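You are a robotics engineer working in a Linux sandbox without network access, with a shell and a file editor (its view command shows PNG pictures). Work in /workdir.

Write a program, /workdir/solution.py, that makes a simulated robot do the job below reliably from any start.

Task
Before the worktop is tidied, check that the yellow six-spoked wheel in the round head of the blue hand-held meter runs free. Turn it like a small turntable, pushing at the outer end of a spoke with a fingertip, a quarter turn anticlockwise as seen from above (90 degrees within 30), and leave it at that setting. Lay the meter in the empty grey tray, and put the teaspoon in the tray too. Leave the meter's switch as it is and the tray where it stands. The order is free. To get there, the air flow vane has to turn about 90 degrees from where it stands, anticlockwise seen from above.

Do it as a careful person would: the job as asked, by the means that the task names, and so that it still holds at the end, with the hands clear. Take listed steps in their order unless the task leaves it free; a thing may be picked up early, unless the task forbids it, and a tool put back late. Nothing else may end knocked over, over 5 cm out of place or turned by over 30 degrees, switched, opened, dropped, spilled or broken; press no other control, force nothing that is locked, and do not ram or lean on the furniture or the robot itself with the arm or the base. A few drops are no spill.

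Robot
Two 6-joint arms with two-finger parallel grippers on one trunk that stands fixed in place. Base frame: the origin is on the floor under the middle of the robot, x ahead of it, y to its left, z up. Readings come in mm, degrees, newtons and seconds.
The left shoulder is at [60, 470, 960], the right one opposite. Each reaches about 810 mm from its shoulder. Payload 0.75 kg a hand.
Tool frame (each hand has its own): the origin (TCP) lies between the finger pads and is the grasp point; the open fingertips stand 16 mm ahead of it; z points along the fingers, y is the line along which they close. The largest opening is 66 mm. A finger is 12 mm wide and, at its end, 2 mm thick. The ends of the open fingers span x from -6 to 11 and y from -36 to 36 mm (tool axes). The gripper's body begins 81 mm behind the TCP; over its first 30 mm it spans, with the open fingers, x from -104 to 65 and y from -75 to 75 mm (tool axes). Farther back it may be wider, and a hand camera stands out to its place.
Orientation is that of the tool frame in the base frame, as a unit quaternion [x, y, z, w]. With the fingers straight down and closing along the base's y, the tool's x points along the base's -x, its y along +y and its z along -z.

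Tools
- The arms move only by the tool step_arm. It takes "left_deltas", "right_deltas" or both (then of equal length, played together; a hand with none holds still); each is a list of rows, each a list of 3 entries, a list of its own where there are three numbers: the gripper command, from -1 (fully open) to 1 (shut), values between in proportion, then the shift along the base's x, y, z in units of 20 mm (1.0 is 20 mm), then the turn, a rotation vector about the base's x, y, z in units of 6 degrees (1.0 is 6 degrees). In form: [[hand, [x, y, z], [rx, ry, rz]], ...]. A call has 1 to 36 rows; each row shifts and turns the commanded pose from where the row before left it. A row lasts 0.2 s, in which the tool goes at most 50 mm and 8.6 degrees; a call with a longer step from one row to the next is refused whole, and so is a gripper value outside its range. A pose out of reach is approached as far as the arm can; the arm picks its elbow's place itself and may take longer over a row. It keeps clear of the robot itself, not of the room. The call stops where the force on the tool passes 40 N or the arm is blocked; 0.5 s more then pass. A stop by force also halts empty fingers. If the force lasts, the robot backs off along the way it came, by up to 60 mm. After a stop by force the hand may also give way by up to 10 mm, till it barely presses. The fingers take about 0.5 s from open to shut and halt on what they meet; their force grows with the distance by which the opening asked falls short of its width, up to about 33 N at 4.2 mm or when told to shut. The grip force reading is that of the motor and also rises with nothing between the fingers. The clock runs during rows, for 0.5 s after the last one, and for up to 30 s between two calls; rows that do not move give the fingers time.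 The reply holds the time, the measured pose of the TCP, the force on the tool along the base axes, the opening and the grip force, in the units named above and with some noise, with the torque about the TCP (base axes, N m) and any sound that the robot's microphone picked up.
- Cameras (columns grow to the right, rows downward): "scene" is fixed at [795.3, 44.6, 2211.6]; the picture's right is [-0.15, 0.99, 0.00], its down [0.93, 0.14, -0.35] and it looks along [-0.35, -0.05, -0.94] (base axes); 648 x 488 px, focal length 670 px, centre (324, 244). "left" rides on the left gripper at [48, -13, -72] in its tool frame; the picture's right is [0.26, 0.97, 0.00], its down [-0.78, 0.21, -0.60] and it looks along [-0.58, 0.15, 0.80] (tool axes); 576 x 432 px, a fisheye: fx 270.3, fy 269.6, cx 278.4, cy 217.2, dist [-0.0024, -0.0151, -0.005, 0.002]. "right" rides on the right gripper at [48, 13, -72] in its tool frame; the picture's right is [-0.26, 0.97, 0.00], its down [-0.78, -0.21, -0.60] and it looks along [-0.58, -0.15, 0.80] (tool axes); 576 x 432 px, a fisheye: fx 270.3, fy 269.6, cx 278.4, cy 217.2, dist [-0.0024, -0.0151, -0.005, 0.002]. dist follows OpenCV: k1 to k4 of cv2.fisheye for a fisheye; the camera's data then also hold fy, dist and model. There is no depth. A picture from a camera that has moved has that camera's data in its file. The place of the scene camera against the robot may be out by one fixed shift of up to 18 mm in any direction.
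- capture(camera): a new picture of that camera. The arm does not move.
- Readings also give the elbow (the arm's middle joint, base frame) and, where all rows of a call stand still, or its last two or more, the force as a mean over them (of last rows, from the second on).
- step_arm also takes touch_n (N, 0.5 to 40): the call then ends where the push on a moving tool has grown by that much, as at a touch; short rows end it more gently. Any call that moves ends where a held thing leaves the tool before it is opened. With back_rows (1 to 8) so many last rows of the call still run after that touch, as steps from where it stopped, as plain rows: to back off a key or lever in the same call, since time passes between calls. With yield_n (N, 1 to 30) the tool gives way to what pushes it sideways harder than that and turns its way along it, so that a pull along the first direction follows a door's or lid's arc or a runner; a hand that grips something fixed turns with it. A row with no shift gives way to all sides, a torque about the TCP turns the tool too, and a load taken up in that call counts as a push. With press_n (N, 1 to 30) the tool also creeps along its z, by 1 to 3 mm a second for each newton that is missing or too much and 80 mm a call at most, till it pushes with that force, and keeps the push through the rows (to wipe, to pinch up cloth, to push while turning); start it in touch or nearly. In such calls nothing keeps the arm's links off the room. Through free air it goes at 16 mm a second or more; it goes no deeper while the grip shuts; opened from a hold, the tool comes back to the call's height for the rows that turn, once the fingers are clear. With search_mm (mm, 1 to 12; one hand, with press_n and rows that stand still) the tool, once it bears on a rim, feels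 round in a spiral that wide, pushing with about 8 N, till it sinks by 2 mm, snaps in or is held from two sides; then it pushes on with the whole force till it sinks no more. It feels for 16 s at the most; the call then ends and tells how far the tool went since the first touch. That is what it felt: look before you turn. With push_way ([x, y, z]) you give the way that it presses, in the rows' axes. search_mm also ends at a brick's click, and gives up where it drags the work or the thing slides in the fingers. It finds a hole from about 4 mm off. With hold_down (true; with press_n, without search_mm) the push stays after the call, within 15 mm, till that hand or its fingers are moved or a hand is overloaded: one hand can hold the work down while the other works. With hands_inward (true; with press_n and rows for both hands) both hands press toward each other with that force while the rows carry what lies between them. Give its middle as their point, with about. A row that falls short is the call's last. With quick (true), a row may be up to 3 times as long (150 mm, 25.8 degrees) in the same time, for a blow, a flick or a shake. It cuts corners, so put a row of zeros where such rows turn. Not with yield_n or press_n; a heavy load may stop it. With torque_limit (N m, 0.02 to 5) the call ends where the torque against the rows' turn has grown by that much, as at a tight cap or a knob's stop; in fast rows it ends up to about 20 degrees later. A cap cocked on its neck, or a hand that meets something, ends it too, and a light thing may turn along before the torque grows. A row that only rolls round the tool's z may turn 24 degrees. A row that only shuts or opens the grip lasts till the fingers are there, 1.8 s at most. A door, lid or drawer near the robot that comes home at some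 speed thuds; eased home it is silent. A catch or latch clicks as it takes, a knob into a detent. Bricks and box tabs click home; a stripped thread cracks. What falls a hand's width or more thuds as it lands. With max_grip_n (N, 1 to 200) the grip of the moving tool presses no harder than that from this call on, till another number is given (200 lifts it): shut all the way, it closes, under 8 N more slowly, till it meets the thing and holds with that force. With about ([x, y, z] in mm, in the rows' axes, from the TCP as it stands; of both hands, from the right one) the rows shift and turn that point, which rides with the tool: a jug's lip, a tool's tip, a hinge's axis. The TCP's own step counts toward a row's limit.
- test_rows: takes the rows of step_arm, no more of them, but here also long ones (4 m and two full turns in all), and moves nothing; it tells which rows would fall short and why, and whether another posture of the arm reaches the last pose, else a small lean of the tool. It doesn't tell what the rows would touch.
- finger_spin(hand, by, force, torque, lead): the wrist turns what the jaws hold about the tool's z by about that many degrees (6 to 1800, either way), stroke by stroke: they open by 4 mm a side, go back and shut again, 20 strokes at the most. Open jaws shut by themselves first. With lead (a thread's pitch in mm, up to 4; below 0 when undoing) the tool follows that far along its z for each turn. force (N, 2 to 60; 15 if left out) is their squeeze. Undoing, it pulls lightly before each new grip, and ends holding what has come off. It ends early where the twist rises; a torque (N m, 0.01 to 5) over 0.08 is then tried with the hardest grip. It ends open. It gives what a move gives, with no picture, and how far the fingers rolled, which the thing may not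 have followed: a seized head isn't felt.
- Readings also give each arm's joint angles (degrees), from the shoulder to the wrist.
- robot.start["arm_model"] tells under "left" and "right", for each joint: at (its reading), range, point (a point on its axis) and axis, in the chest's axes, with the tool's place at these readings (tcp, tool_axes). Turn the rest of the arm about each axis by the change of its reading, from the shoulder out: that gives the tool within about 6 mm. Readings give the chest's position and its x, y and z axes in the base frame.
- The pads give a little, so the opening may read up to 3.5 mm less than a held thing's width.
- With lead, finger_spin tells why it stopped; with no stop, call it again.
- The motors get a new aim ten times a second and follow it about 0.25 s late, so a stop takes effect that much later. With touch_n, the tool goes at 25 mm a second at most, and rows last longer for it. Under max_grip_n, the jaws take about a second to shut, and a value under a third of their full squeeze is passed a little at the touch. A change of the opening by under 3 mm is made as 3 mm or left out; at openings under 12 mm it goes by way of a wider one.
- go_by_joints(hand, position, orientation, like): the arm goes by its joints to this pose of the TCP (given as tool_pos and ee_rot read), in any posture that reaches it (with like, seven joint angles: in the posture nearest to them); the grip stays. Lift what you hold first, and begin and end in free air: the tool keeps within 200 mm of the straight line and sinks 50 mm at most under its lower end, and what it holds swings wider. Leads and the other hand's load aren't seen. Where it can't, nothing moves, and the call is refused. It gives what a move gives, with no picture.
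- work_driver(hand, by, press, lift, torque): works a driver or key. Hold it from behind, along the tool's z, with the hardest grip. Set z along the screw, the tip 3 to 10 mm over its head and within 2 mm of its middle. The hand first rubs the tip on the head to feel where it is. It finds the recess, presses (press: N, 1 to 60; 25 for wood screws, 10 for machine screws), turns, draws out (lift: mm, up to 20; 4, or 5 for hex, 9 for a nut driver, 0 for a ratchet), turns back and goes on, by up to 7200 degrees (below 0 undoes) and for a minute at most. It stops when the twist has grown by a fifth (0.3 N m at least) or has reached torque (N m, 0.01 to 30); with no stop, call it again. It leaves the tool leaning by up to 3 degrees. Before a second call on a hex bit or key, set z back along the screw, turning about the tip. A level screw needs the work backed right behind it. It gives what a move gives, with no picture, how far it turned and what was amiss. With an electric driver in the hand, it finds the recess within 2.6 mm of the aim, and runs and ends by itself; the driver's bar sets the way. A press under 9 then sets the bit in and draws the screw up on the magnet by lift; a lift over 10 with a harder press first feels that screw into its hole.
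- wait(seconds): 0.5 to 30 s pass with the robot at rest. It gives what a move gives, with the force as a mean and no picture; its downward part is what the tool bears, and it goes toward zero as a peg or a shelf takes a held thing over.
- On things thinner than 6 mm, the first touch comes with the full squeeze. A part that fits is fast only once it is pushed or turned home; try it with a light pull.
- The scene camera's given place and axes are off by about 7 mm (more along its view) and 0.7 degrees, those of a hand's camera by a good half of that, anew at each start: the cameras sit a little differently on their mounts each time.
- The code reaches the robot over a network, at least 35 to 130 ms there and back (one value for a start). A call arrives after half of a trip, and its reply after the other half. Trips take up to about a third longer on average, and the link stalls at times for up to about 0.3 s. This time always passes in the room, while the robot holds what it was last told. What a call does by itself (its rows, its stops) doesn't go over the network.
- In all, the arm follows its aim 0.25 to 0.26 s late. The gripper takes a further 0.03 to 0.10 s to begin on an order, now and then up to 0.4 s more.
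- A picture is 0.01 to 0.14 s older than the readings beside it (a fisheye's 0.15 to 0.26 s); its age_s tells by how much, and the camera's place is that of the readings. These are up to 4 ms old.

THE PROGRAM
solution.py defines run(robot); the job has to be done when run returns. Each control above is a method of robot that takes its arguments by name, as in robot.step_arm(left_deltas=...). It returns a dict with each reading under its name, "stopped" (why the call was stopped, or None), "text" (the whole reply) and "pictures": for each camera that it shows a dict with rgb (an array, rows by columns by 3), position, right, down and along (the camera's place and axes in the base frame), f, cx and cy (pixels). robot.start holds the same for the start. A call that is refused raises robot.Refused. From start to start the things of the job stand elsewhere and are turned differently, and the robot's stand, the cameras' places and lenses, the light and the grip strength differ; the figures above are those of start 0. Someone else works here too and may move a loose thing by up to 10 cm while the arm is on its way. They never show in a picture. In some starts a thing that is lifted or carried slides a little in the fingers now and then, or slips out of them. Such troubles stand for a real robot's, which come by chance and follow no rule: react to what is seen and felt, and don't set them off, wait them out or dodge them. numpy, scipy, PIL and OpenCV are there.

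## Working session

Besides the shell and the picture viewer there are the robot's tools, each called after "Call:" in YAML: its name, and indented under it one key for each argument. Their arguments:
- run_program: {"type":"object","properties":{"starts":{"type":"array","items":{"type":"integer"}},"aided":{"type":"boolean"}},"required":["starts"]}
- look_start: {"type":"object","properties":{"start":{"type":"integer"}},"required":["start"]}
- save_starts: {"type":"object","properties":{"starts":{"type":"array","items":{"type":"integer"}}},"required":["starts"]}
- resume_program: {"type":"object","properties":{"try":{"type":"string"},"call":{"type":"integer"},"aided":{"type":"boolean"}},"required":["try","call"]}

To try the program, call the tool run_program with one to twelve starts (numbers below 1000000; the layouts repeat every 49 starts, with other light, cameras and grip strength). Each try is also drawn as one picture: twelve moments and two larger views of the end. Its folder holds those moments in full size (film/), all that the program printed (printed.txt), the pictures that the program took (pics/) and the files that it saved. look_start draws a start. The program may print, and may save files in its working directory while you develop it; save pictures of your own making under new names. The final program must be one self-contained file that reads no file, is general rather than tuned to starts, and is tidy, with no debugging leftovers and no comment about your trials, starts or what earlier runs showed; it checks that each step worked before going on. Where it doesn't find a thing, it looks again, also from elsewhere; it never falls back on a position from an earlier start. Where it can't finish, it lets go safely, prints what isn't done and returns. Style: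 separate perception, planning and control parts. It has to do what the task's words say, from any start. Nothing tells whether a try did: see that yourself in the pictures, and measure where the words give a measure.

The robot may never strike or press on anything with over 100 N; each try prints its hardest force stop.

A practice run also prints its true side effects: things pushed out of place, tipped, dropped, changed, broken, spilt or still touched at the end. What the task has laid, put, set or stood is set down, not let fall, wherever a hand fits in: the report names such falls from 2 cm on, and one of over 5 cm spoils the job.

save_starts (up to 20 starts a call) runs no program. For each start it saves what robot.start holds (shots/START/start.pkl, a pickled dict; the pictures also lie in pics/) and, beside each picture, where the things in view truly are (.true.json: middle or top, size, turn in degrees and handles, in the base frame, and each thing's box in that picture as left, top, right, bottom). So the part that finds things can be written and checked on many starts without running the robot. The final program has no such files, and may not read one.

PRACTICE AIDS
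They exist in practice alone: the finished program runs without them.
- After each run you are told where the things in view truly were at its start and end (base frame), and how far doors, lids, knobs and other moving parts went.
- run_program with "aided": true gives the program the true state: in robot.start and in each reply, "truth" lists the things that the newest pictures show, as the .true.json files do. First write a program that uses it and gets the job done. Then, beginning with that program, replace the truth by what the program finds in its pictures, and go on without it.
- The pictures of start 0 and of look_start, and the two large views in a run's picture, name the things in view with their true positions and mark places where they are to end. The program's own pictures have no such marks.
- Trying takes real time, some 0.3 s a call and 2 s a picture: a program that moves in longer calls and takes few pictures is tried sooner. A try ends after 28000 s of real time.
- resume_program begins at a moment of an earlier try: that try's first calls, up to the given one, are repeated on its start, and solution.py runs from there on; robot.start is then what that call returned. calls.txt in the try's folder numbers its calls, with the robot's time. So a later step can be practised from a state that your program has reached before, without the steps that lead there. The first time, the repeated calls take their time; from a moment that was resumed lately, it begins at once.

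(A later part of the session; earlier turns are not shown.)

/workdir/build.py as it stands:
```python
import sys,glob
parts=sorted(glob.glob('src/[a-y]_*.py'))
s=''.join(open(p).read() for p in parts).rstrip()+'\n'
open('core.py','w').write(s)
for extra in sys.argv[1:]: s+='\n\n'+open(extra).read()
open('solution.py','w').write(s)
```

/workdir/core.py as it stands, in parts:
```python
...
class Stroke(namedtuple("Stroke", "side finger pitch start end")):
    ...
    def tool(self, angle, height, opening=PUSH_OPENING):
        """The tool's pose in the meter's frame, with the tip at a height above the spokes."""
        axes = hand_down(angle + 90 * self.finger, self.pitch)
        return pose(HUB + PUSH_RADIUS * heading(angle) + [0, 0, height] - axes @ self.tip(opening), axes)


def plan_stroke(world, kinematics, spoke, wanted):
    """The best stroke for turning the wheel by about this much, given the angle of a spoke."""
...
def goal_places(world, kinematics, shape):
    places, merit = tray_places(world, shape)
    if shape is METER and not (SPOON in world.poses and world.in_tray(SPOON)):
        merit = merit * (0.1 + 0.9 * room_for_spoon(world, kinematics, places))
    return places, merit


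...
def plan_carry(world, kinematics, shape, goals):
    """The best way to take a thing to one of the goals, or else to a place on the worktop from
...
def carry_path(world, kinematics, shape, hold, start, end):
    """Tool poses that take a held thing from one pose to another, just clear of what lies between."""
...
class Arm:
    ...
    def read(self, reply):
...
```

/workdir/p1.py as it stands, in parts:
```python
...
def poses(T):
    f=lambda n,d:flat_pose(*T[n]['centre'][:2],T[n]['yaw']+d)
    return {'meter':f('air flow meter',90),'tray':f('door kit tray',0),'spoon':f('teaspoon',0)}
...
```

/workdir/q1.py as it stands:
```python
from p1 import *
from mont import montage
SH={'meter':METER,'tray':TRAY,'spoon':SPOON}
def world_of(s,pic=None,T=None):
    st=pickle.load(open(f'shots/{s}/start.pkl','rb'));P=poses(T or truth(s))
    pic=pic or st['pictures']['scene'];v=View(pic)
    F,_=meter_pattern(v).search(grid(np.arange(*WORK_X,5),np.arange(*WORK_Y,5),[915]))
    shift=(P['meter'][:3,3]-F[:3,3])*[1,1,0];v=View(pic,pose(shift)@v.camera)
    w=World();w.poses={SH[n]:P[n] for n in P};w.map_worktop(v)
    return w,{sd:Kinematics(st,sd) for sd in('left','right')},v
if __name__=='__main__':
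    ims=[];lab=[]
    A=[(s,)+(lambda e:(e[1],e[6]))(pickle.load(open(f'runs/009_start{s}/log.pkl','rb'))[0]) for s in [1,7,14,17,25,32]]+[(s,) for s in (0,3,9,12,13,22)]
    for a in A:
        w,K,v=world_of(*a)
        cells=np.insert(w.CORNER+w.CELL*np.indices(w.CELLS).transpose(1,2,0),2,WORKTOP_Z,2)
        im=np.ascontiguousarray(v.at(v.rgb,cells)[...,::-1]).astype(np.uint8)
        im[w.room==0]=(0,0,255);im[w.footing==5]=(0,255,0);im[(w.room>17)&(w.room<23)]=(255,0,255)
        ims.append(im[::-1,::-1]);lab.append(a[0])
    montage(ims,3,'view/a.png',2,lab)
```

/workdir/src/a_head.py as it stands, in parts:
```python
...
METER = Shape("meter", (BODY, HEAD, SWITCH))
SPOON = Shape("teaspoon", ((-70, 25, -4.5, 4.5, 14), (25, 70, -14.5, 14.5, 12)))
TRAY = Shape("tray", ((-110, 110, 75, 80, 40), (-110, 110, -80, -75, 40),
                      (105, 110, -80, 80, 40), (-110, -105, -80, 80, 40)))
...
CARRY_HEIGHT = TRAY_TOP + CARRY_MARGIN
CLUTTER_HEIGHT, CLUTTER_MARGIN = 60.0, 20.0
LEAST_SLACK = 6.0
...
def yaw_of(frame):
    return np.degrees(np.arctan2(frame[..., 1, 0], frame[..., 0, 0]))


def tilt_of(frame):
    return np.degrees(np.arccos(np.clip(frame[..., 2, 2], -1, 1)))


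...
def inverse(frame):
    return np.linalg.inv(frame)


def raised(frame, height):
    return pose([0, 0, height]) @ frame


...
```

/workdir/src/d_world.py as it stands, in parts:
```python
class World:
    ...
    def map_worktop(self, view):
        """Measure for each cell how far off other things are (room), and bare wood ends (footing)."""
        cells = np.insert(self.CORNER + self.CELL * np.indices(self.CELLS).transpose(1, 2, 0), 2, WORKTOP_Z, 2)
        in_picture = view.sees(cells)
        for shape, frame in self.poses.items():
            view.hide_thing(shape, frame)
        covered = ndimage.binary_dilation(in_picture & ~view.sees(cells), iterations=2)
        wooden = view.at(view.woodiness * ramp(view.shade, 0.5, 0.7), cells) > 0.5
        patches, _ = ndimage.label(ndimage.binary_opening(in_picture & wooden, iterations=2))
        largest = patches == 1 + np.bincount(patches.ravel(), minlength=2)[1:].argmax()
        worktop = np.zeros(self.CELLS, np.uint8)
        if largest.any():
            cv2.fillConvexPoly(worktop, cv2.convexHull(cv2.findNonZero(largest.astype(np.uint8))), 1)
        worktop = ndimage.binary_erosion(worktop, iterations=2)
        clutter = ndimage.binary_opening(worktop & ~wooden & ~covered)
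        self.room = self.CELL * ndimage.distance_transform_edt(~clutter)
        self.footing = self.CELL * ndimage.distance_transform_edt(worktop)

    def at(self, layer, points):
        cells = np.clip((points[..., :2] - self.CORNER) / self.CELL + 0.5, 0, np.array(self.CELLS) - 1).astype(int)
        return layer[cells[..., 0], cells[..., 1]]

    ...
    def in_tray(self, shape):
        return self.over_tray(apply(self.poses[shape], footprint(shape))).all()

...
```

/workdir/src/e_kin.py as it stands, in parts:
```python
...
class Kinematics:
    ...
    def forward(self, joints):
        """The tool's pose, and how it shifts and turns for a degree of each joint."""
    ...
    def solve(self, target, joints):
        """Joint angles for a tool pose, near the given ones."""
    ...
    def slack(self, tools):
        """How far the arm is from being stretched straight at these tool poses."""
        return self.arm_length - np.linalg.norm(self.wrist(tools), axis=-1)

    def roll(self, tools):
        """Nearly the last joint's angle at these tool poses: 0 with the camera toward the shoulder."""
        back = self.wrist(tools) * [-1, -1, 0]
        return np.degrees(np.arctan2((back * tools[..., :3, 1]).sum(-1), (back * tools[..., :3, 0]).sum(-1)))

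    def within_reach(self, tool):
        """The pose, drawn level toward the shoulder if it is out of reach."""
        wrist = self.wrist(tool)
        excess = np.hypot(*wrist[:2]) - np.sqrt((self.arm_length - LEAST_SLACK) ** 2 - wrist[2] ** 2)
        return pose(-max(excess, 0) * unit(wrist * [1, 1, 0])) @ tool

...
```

View /workdir/view/a.png

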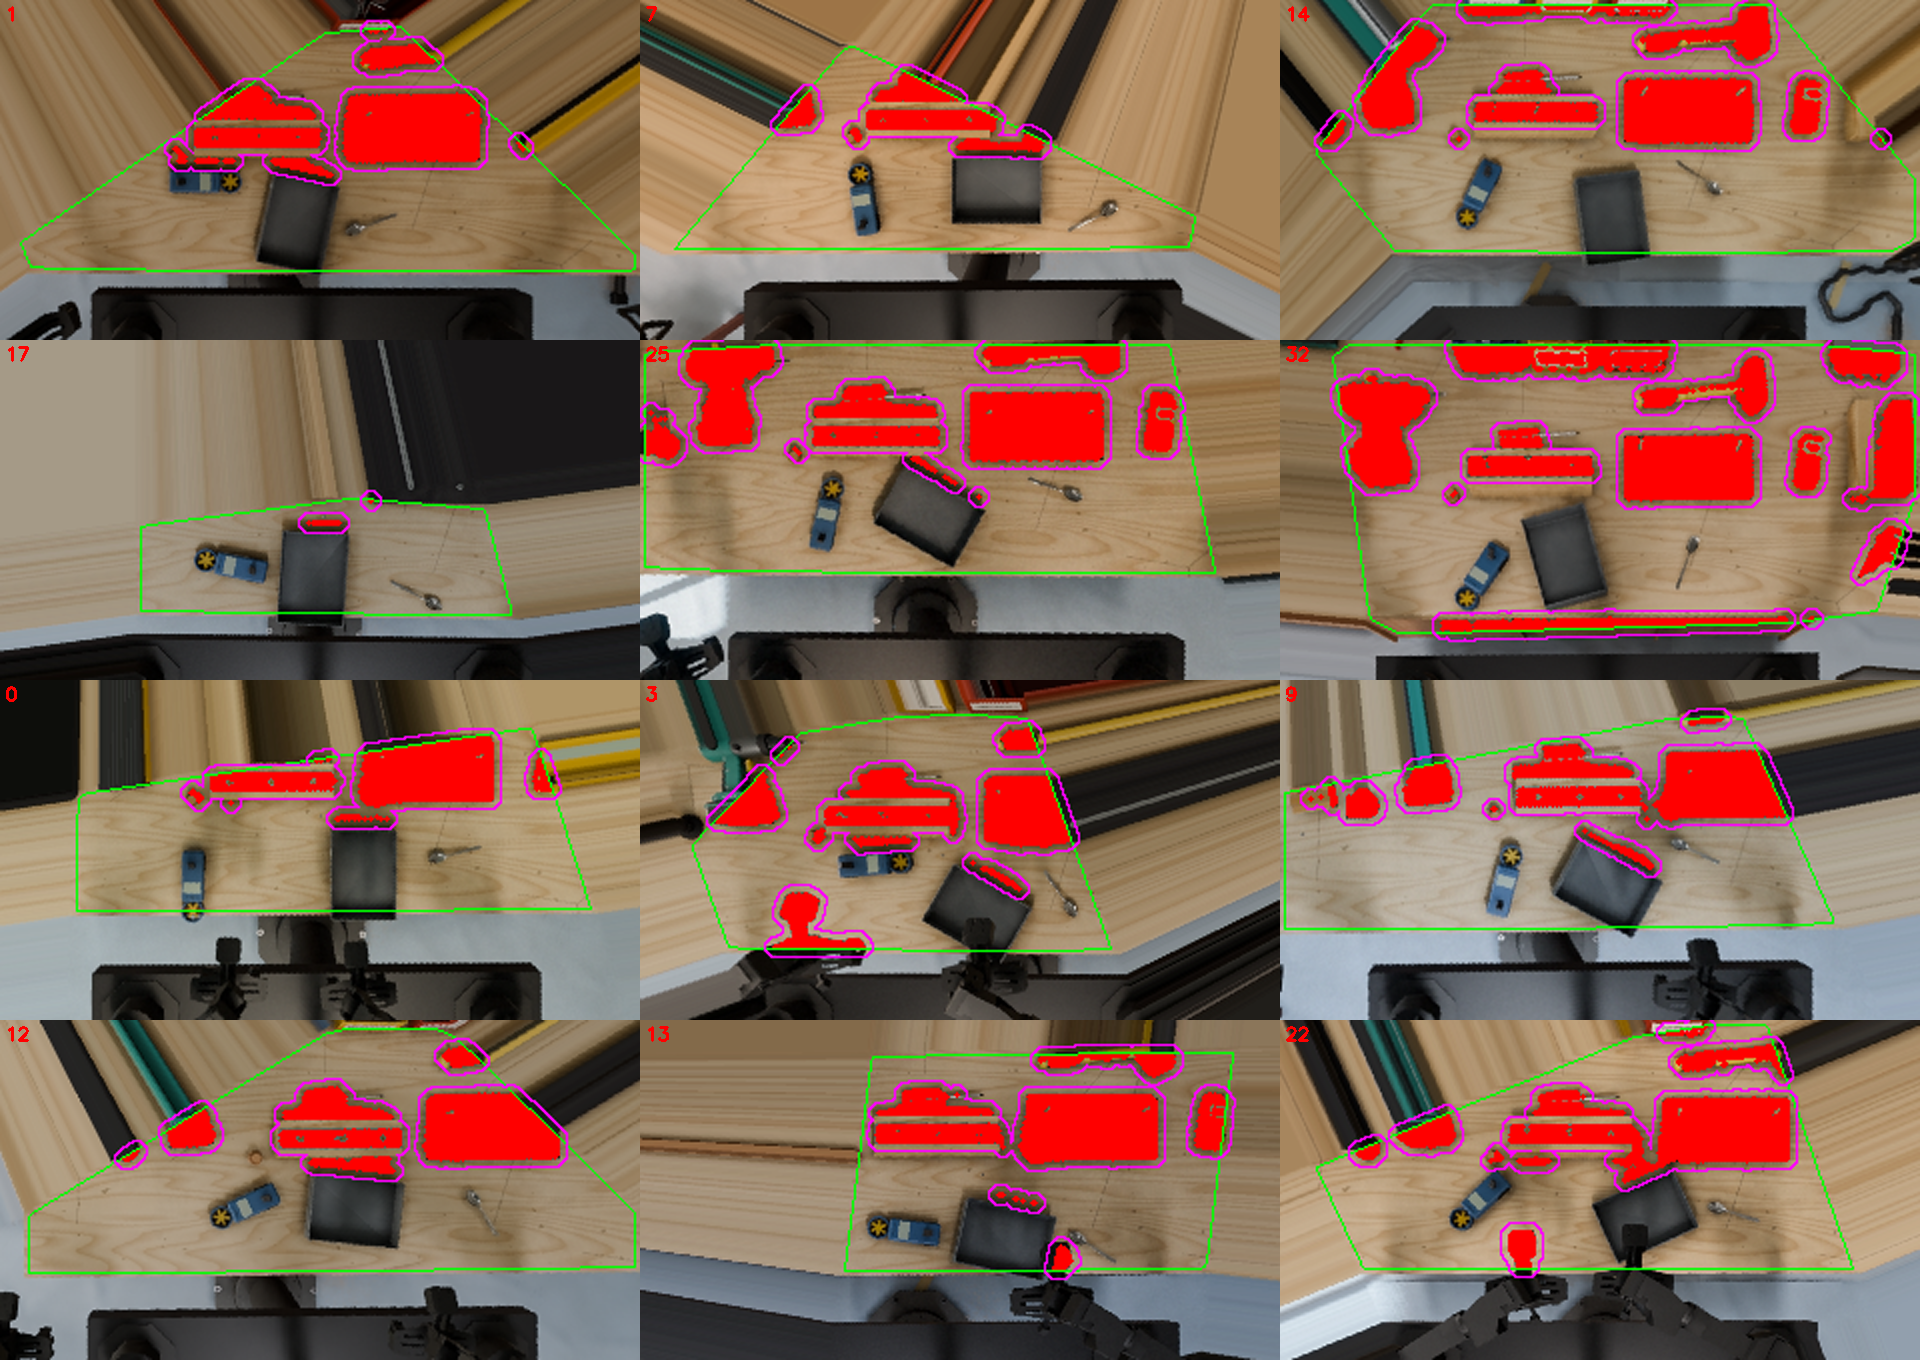

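```bash
cd /workdir && python - <<'E'
p='src/d_world.py';s=open(p).read()
old=s[s.index('        wooden = view.at'):s.index('    def at(self')]
new='''        wooden = in_picture & (view.at(view.woodiness, cells) > 0.5)
        bare = wooden & (view.at(view.shade, cells) > 0.6)
        patches, _ = ndimage.label(ndimage.binary_opening(bare, iterations=2))
        largest = patches == 1 + np.bincount(patches.ravel(), minlength=2)[1:].argmax()
        worktop = np.zeros(self.CELLS, np.uint8)
        if largest.any():
            cv2.fillConvexPoly(worktop, cv2.convexHull(cv2.findNonZero(largest.astype(np.uint8))), 1)
        worktop = ndimage.binary_erosion(worktop, iterations=2)
        self.room = self.CELL * ndimage.distance_transform_edt(~ndimage.binary_opening(worktop & ~wooden & ~covered))
        self.footing = self.CELL * ndimage.distance_transform_edt(worktop & ~ndimage.binary_opening(~bare & ~covered))

'''
s=s.replace(old,new);open(p,'w').write(s)
E
sed -i 's/CLUTTER_HEIGHT, CLUTTER_MARGIN = 60.0, 20.0/CLUTTER_HEIGHT, CLUTTER_MARGIN = 60.0, 28.0/' src/a_head.py
python build.py && cat > q2.py <<'E'
from q1 import *
def joints_of(k,tool):
    q=k.rest.copy();st=k.forward(q)[0];mx=[]
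    for t in k.path(st,tool,40): q=k.solve(k.within_reach(t),q)
    return q
def desc(k,tool):
    q=joints_of(k,tool);bad=((q<k.limits[:,0]+3)|(q>k.limits[:,1]-3)).any()
    return 's%d r%d(%+d)%s'%(k.slack(tool),k.roll(tool),q[5]-k.roll(tool),' LIMIT%s'%q if bad else '')
def one(s):
    w,K,v=world_of(s);o=str(s);t0=time.time()
    try:
        st=plan_stroke(w,K,30,90);M=w.poses[METER]
        o+=' | %s f%d p%d %d..%d %s %s'%(st.side[0],st.finger,st.pitch,st.start,st.end,desc(K[st.side],M@st.tool(st.start,0)),desc(K[st.side],M@st.tool(st.end,0)))
    except Trouble as e:o+=' '+str(e)
    for sh in (METER,SPOON):
        for hop in range(3):
            try:c=plan_carry(w,K,sh,goal_places(w,K,sh))
            except Trouble as e:o+='\n    '+str(e);break
            k=K[c.side];a=w.poses[sh];w.poses[sh]=c.place;rel=inverse(w.poses[TRAY])@c.place
            path=carry_path(w,k,sh,c.hold,raised(a,54),raised(c.place,51))
            o+='\n    %s %s %.2f x%d f%d p%d %s -> %s %s z%d'%(sh.name,c.side[0],c.score,c.hold[0,3],yaw_of(c.hold),np.degrees(np.arcsin(-c.hold[2,0])),desc(k,raised(a@c.hold,54)),desc(k,raised(c.place@c.hold,54)),
               ('tray %d %d yaw %d roll %d'%(rel[0,3],rel[1,3],yaw_of(rel),tilt_of(rel))) if w.in_tray(sh) else 'RELAY %s'%c.place[:2,3],(path@inverse(c.hold))[:,2,3].max()-915)
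            if w.in_tray(sh):break
    return o+' %.1fs'%(time.time()-t0)
if __name__=='__main__':
    for r in Pool().map(one,range(38)):print(r)
E
time python q2.py
```

```text
0 | l f-1 p-22 -55..43 s265 r-106(+11) s152 r-15(+1)
    meter l 0.03 x-8 f0 p12 s162 r24(+1) -> s51 r-58(+0) RELAY [430. 100.] z53
    meter r 0.15 x-27 f180 p34 s16 r33(-64) -> s158 r106(-221) RELAY [ 430. -400.] z54
    meter r 0.73 x-7 f180 p12 s162 r96(-195) -> s35 r-47(+93) tray 0 -21 yaw 180 roll 0 z54
    teaspoon r 0.76 x-11 f180 p0 s83 r88(-176) -> s50 r-38(+76) tray 0 42 yaw 180 roll 0 z54 13.7s
1 | l f1 p15 5..103 s26 r-145(+0) s85 r-55(-2)
    meter l 0.73 x-7 f180 p12 s95 r-73(-1) -> s50 r44(+0) tray 0 -21 yaw 0 roll 0 z54
    teaspoon r 0.16 x-19 f0 p0 s88 r-115(+230) -> s68 r104(-209) RELAY [355. -75.] z74
    teaspoon l 0.31 x-40 f0 p-26 s40 r-125(+0) -> s135 r-131(+7) tray 0 48 yaw 0 roll 11 z69 6.3s
2 | l f-1 p-22 -55..43 s217 r-75(+9) s127 r12(-1)
    meter l 0.51 x-7 f180 p12 s114 r-134(-1) -> s31 r-47(+0) tray 0 21 yaw 180 roll 0 z54
    teaspoon r 0.68 x-29 f180 p12 s262 r0(-1) -> s38 r34(-69) tray -20 -35 yaw 0 roll 0 z54 4.2s
3 | l f-1 p25 -65..24 s122 r-26(-4) s43 r76(+2)
    meter l 0.27 x-23 f180 p19 s100 r-64(-2) -> s14 r-68(+2) tray 0 21 yaw 180 roll 0 z54
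    teaspoon r 0.69 x-15 f0 p12 s159 r3(-6) -> s63 r11(-23) tray 0 -42 yaw 180 roll 0 z54 4.7s
4 | l f-1 p-22 -55..43 s194 r-102(+9) s79 r-10(+0)
    meter l 0.64 x-12 f0 p0 s63 r27(+0) -> s42 r-127(+0) tray 0 21 yaw 0 roll 0 z74
    teaspoon r 0.46 x-22 f0 p-12 s35 r-79(+160) -> s22 r118(-237) tray -19 -41 yaw 0 roll 0 z74 4.2s
5 | l f-1 p-15 5..103 s224 r-109(+6) s140 r-13(+1)
    meter l 0.34 x-17 f0 p-19 s45 r-24(+0) -> s29 r146(+0) tray 0 21 yaw 180 roll 0 z74
    teaspoon r 0.73 x-14 f180 p12 s140 r-16(+33) -> s52 r50(-101) tray -20 -35 yaw 0 roll 0 z54 5.6s
6 | l f-1 p-15 5..103 s193 r-90(+6) s113 r2(+0)
    meter l 0.05 x-12 f0 p0 s76 r-11(+0) -> s190 r122(+0) RELAY [380. 325.] z74
    meter l 0.09 x-27 f180 p34 s248 r-80(-12) -> s33 r-19(+0) tray 5 13 yaw 180 roll 0 z74
    teaspoon r 0.69 x-14 f180 p12 s192 r94(-191) -> s56 r68(-136) tray 0 -42 yaw 0 roll 0 z54 9.7s
7 | l f1 p22 5..103 s89 r-60(-4) s132 r54(+6)
    meter l 0.04 x-12 f0 p0 s99 r-139(+0) -> s62 r-73(+0) RELAY [405. 125.] z53
    meter r 0.07 x-27 f180 p34 s22 r0(+0) -> s84 r65(-136) tray 5 14 yaw 180 roll 0 z54
    teaspoon r 0.65 x-19 f0 p0 s181 r93(-186) -> s47 r-133(+267) tray 0 -42 yaw 180 roll 0 z54 10.0s
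8 | l f-1 p-22 -55..43 s150 r-64(+6) s76 r24(-1)
    meter l 0.03 x-27 f180 p34 s49 r-125(-1) -> s13 r-43(+3) tray 5 21 yaw 180 roll 0 z54
    teaspoon r 0.50 x-22 f0 p-12 s77 r-37(+75) -> s28 r-118(+236) tray -19 -42 yaw 0 roll 12 z55 4.1s
9 | l f1 p22 5..103 s63 r-79(-3) s142 r30(+4)
    meter l 0.15 x2 f180 p-26 s26 r15(+0) -> s12 r104(+3) tray 0 21 yaw 0 roll 0 z54
    teaspoon r 0.62 x-14 f180 p12 s94 r42(-86) -> s38 r15(-31) tray -19 -42 yaw 0 roll 0 z54 5.4s
10 | l f-1 p-15 -55..43 s86 r-46(+2) s46 r44(+0)
    meter l 0.41 x-23 f180 p19 s66 r-104(-1) -> s34 r27(+0) tray 0 -21 yaw 0 roll 0 z54
    teaspoon r 0.10 x-11 f180 p0 s105 r12(-25) -> s16 r96(-192) tray -20 48 yaw 180 roll 23 z59 5.0s
11 | l f-1 p-22 -55..43 s154 r-106(+8) s37 r-13(+0)
    meter l 0.07 x-2 f0 p34 s130 r37(+6) -> s10 r66(-4) tray -5 21 yaw 180 roll 0 z54
    teaspoon r 0.69 x-22 f0 p-12 s95 r-12(+23) -> s54 r129(-258) tray -20 -34 yaw 0 roll 0 z54 4.0s
12 | l f1 p22 -55..43 s184 r-6(-1) s129 r105(+6)
    meter l 0.00 x-12 f0 p0 s38 r-31(+0) -> s66 r-93(+0) RELAY [405. 125.] z54
    meter r 0.08 x-27 f180 p34 s12 r-29(+55) -> s247 r76(-165) RELAY [ 380. -300.] z54
    meter r 0.49 x-9 f180 p19 s216 r64(-134) -> s31 r49(-98) tray 0 21 yaw 180 roll 0 z54
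    teaspoon r 0.69 x-14 f180 p12 s185 r29(-59) -> s57 r41(-83) tray 0 -42 yaw 180 roll 0 z69 12.8s
13 | l f1 p22 -55..43 s167 r-35(-5) s160 r81(+8)
    meter l 0.03 x-12 f0 p0 s59 r-53(+0) -> s103 r123(+0) RELAY [380. 150.] z53
    meter l 0.06 x-27 f180 p34 s168 r-74(-10) -> s17 r-57(+2) tray 4 21 yaw 180 roll 0 z54
    teaspoon r 0.76 x-11 f180 p0 s202 r36(-72) -> s47 r34(-68) tray 0 -42 yaw 0 roll 0 z74 9.2s
14 | l f-1 p-15 5..103 s216 r-79(+6) s143 r12(-1)
    meter l 0.29 x9 f0 p26 s213 r-4(+0) -> s21 r73(-2) tray 0 21 yaw 180 roll 0 z74
    teaspoon r 0.76 x-19 f0 p0 s48 r24(-49) -> s47 r135(-271) tray 0 -41 yaw 0 roll 0 z74 4.9s
15 | l f-1 p-15 -55..43 s113 r-16(+1) s116 r71(-3)
    meter l 0.36 x-18 f0 p-26 s195 r98(-8) -> s25 r-109(-2) tray 0 21 yaw 0 roll 0 z74
    teaspoon r 0.76 x-19 f0 p0 s88 r-78(+156) -> s76 r128(-256) tray 0 -42 yaw 0 roll 0 z74 5.1s
16 | l f-1 p-22 -55..43 s187 r-69(+8) s105 r18(-1)
    meter l 0.58 x-7 f180 p12 s103 r-128(-1) -> s27 r84(-1) tray 0 -21 yaw 180 roll 0 z74
    teaspoon r 0.69 x-14 f180 p12 s134 r-96(+196) -> s59 r-34(+68) tray 0 42 yaw 180 roll 0 z54 4.5s
17 | l f1 p15 -55..43 s197 r-43(-4) s218 r68(+6)
    meter l 0.77 x-12 f0 p0 s126 r-60(+0) -> s35 r-126(+0) tray 0 21 yaw 0 roll 0 z74
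    teaspoon r 0.75 x-19 f0 p0 s177 r20(-40) -> s33 r118(-237) tray 0 -42 yaw 0 roll 0 z74 4.8s
18 | l f1 p22 5..103 s89 r-89(-4) s180 r18(+3)
    meter l 0.40 x1 f180 p-19 s81 r4(+0) -> s25 r-115(-1) tray 0 -21 yaw 0 roll 0 z74
    teaspoon r 0.73 x-14 f180 p12 s218 r4(-8) -> s60 r-55(+110) tray 19 35 yaw 180 roll 0 z54 4.5s
19 | l f-1 p-15 -55..43 s121 r-97(+4) s37 r-2(+0)
    meter l 0.19 x16 f180 p-26 s106 r-131(+3) -> s13 r-110(-3) tray 0 -21 yaw 0 roll 0 z54
    teaspoon r 0.76 x-11 f180 p0 s168 r-27(+55) -> s57 r132(-264) tray 0 42 yaw 0 roll 0 z54 5.0s
20 | l f1 p22 -55..43 s319 r-24(-5) s288 r99(+10)
    meter l 0.50 x-8 f0 p12 s219 r-44(-2) -> s25 r83(-1) tray 0 21 yaw 180 roll 0 z54
    teaspoon r 0.73 x-14 f180 p12 s239 r11(-24) -> s42 r-29(+59) tray -20 -35 yaw 0 roll 0 z54 4.4s
21 | l f1 p15 5..103 s42 r-48(+0) s74 r59(+2)
    meter l 0.32 x-29 f0 p-12 s91 r-125(+1) -> s20 r-147(+0) tray 0 21 yaw 0 roll 0 z74
    teaspoon r 0.76 x-19 f0 p0 s136 r-23(+47) -> s75 r96(-192) tray 0 -42 yaw 0 roll 0 z74 5.8s
22 | l f1 p22 -55..43 s231 r5(+1) s161 r115(+7)
    meter l 0.06 x-15 f0 p-12 s41 r-21(+0) -> s18 r-105(-1) RELAY [430.  50.] z74
    meter r 0.18 x-27 f180 p34 s40 r-48(+97) -> s242 r92(-196) RELAY [ 380. -400.] z54
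    meter r 0.62 x-7 f180 p12 s218 r76(-155) -> s26 r78(-155) tray 0 -21 yaw 0 roll 0 z54
    teaspoon r 0.76 x-19 f0 p0 s138 r-120(+240) -> s77 r-106(+213) tray 0 41 yaw 0 roll 0 z54 12.1s
23 | l f-1 p-15 -55..43 s155 r-62(+4) s97 r28(-1)
    meter l 0.08 x-6 f0 p19 s134 r76(+3) -> s20 r-60(+2) RELAY [455.  50.] z74
    meter r 0.25 x-32 f0 p-26 s21 r-143(+289) -> s170 r117(-228) tray 0 -20 yaw 0 roll 0 z74
    teaspoon r 0.76 x-19 f0 p0 s83 r-44(+88) -> s63 r127(-254) tray 0 42 yaw 0 roll 0 z74 11.4s
24 | l f-1 p0 -60..38 s48 r0(+0) s26 r94(+0)
    meter l 0.52 x-9 f180 p19 s136 r-44(-3) -> s30 r60(-1) tray 0 21 yaw 0 roll 0 z54
    teaspoon r 0.76 x-19 f0 p0 s143 r36(-73) -> s36 r-53(+107) tray 0 -42 yaw 180 roll 0 z74 4.3s
25 | l f1 p22 5..103 s25 r-88(+0) s116 r18(+2)
    meter l 0.03 x-23 f180 p19 s162 r7(+0) -> s16 r-64(+2) tray 0 0 yaw 24 roll 0 z54
    no arm can take the teaspoon there 1.9s
26 | l f-1 p-15 -55..43 s67 r-4(+0) s88 r83(-3)
    meter l 0.28 x-32 f0 p-26 s201 r113(-8) -> s32 r124(+0) tray 0 21 yaw 180 roll 0 z74
    teaspoon r 0.69 x-22 f0 p-12 s66 r-24(+48) -> s35 r-138(+276) tray -20 -35 yaw 0 roll 0 z54 3.4s
27 | l f-1 p-15 -55..43 s210 r-118(+6) s126 r-20(+1)
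    meter l 0.09 x9 f0 p26 s179 r25(+3) -> s19 r-35(+1) tray 0 21 yaw 0 roll 0 z74
    teaspoon r 0.35 x-31 f180 p19 s206 r15(-32) -> s33 r66(-132) tray -20 -49 yaw 0 roll 12 z55 3.8s
28 | l f1 p22 5..103 s118 r-101(-6) s220 r1(+0)
    meter l 0.72 x-7 f180 p12 s218 r-11(+0) -> s34 r-46(+0) tray 0 21 yaw 0 roll 0 z74
    teaspoon r 0.73 x-14 f180 p12 s55 r-122(+245) -> s41 r30(-59) tray 20 -35 yaw 180 roll 0 z74 4.4s
29 | l f1 p22 -55..43 s69 r-64(-3) s121 r49(+5)
    meter l 0.02 x1 f180 p-19 s37 r89(+0) -> s32 r95(+1) RELAY [455. 100.] z53
    meter r 0.05 x-27 f180 p34 s16 r7(-13) -> s96 r-58(+121) tray 5 -14 yaw 180 roll 0 z54
    teaspoon r 0.65 x-11 f180 p0 s138 r-90(+180) -> s36 r-37(+74) tray 0 42 yaw 180 roll 0 z54 9.9s
30 | l f-1 p-15 5..103 s27 r23(+0) s87 r112(-3)
    meter l 0.15 x-12 f0 p0 s79 r99(+0) -> s50 r-107(+0) RELAY [380.  75.] z53
    meter r 0.30 x-32 f0 p-26 s24 r128(-259) -> s101 r124(-245) tray 0 21 yaw 0 roll 0 z54
    teaspoon r 0.76 x-19 f0 p0 s219 r-114(+228) -> s39 r-35(+70) tray 0 -42 yaw 180 roll 0 z54 10.5s
31 | l f1 p22 5..103 s83 r-36(-3) s81 r77(+4)
    meter l 0.19 x-25 f180 p26 s90 r76(+3) -> s19 r47(-2) tray 0 20 yaw 0 roll 0 z54
    teaspoon r 0.76 x-11 f180 p0 s192 r-65(+131) -> s71 r-66(+133) tray 0 -42 yaw 0 roll 0 z54 5.0s
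32 | l f-1 p-22 -55..43 s348 r-140(+8) s247 r-38(+6)
    meter l 0.73 x-8 f0 p12 s224 r-3(+0) -> s38 r69(+0) tray 0 -20 yaw 180 roll 0 z54
    teaspoon r 0.29 x-19 f0 p0 s149 r120(-240) -> s100 r61(-122) RELAY [ 305. -100.] z53
    teaspoon l 0.57 x-16 f180 p19 s28 r8(+0) -> s112 r76(+3) tray -19 35 yaw 0 roll 0 z69 7.3s
33 | l f1 p22 -55..43 s201 r-9(-2) s150 r103(+7)
    meter l 0.53 x-8 f0 p12 s92 r-37(+0) -> s33 r51(+0) tray 0 21 yaw 180 roll 0 z54
    teaspoon r 0.41 x-25 f0 p-26 s92 r18(-34) -> s29 r114(-230) tray -20 -35 yaw 0 roll 0 z54 3.9s
34 | l f-1 p0 -60..38 s77 r-26(+0) s44 r69(+0)
    meter l 0.30 x-12 f0 p0 s80 r112(+0) -> s47 r-41(+0) RELAY [330.  50.] z53
    meter r 0.59 x-21 f180 p12 s32 r19(-39) -> s163 r-57(+116) tray 0 21 yaw 180 roll 0 z54
    teaspoon r 0.76 x-19 f0 p0 s175 r-21(+42) -> s78 r-52(+104) tray 0 -42 yaw 0 roll 0 z74 10.7s
35 | l f-1 p-15 5..103 s219 r-133(+5) s140 r-32(+2)
    meter l 0.14 x-12 f0 p0 s99 r-44(+0) -> s225 r136(+0) RELAY [355. 375.] z74
    meter l 0.28 x-32 f0 p-26 s292 r114(-8) -> s27 r142(+1) tray 0 -21 yaw 0 roll 0 z74
    teaspoon r 0.73 x-14 f180 p12 s107 r114(-231) -> s65 r53(-107) tray 19 35 yaw 180 roll 0 z74 10.2s
36 | l f1 p22 -55..43 s308 r-64(-10) s339 r65(+10)
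    meter l 0.63 x-15 f0 p-12 s222 r-58(+2) -> s31 r-135(+0) tray 0 -21 yaw 180 roll 0 z54
    teaspoon r 0.76 x-19 f0 p0 s127 r97(-194) -> s62 r-70(+141) tray 0 42 yaw 0 roll 0 z54 4.9s
37 | l f-1 p-15 -55..43 s89 r-48(+2) s47 r41(+0)
    meter l 0.39 x-9 f180 p19 s65 r-105(-1) -> s32 r-4(+0) tray 0 21 yaw 180 roll 0 z54
    teaspoon r 0.04 x-37 f0 p-12 s34 r42(-85) -> s13 r-92(+185) tray -20 -42 yaw 0 roll 23 z58 4.5s
real	2m17.989s
user	4m1.661s
sys	0m14.658s
```

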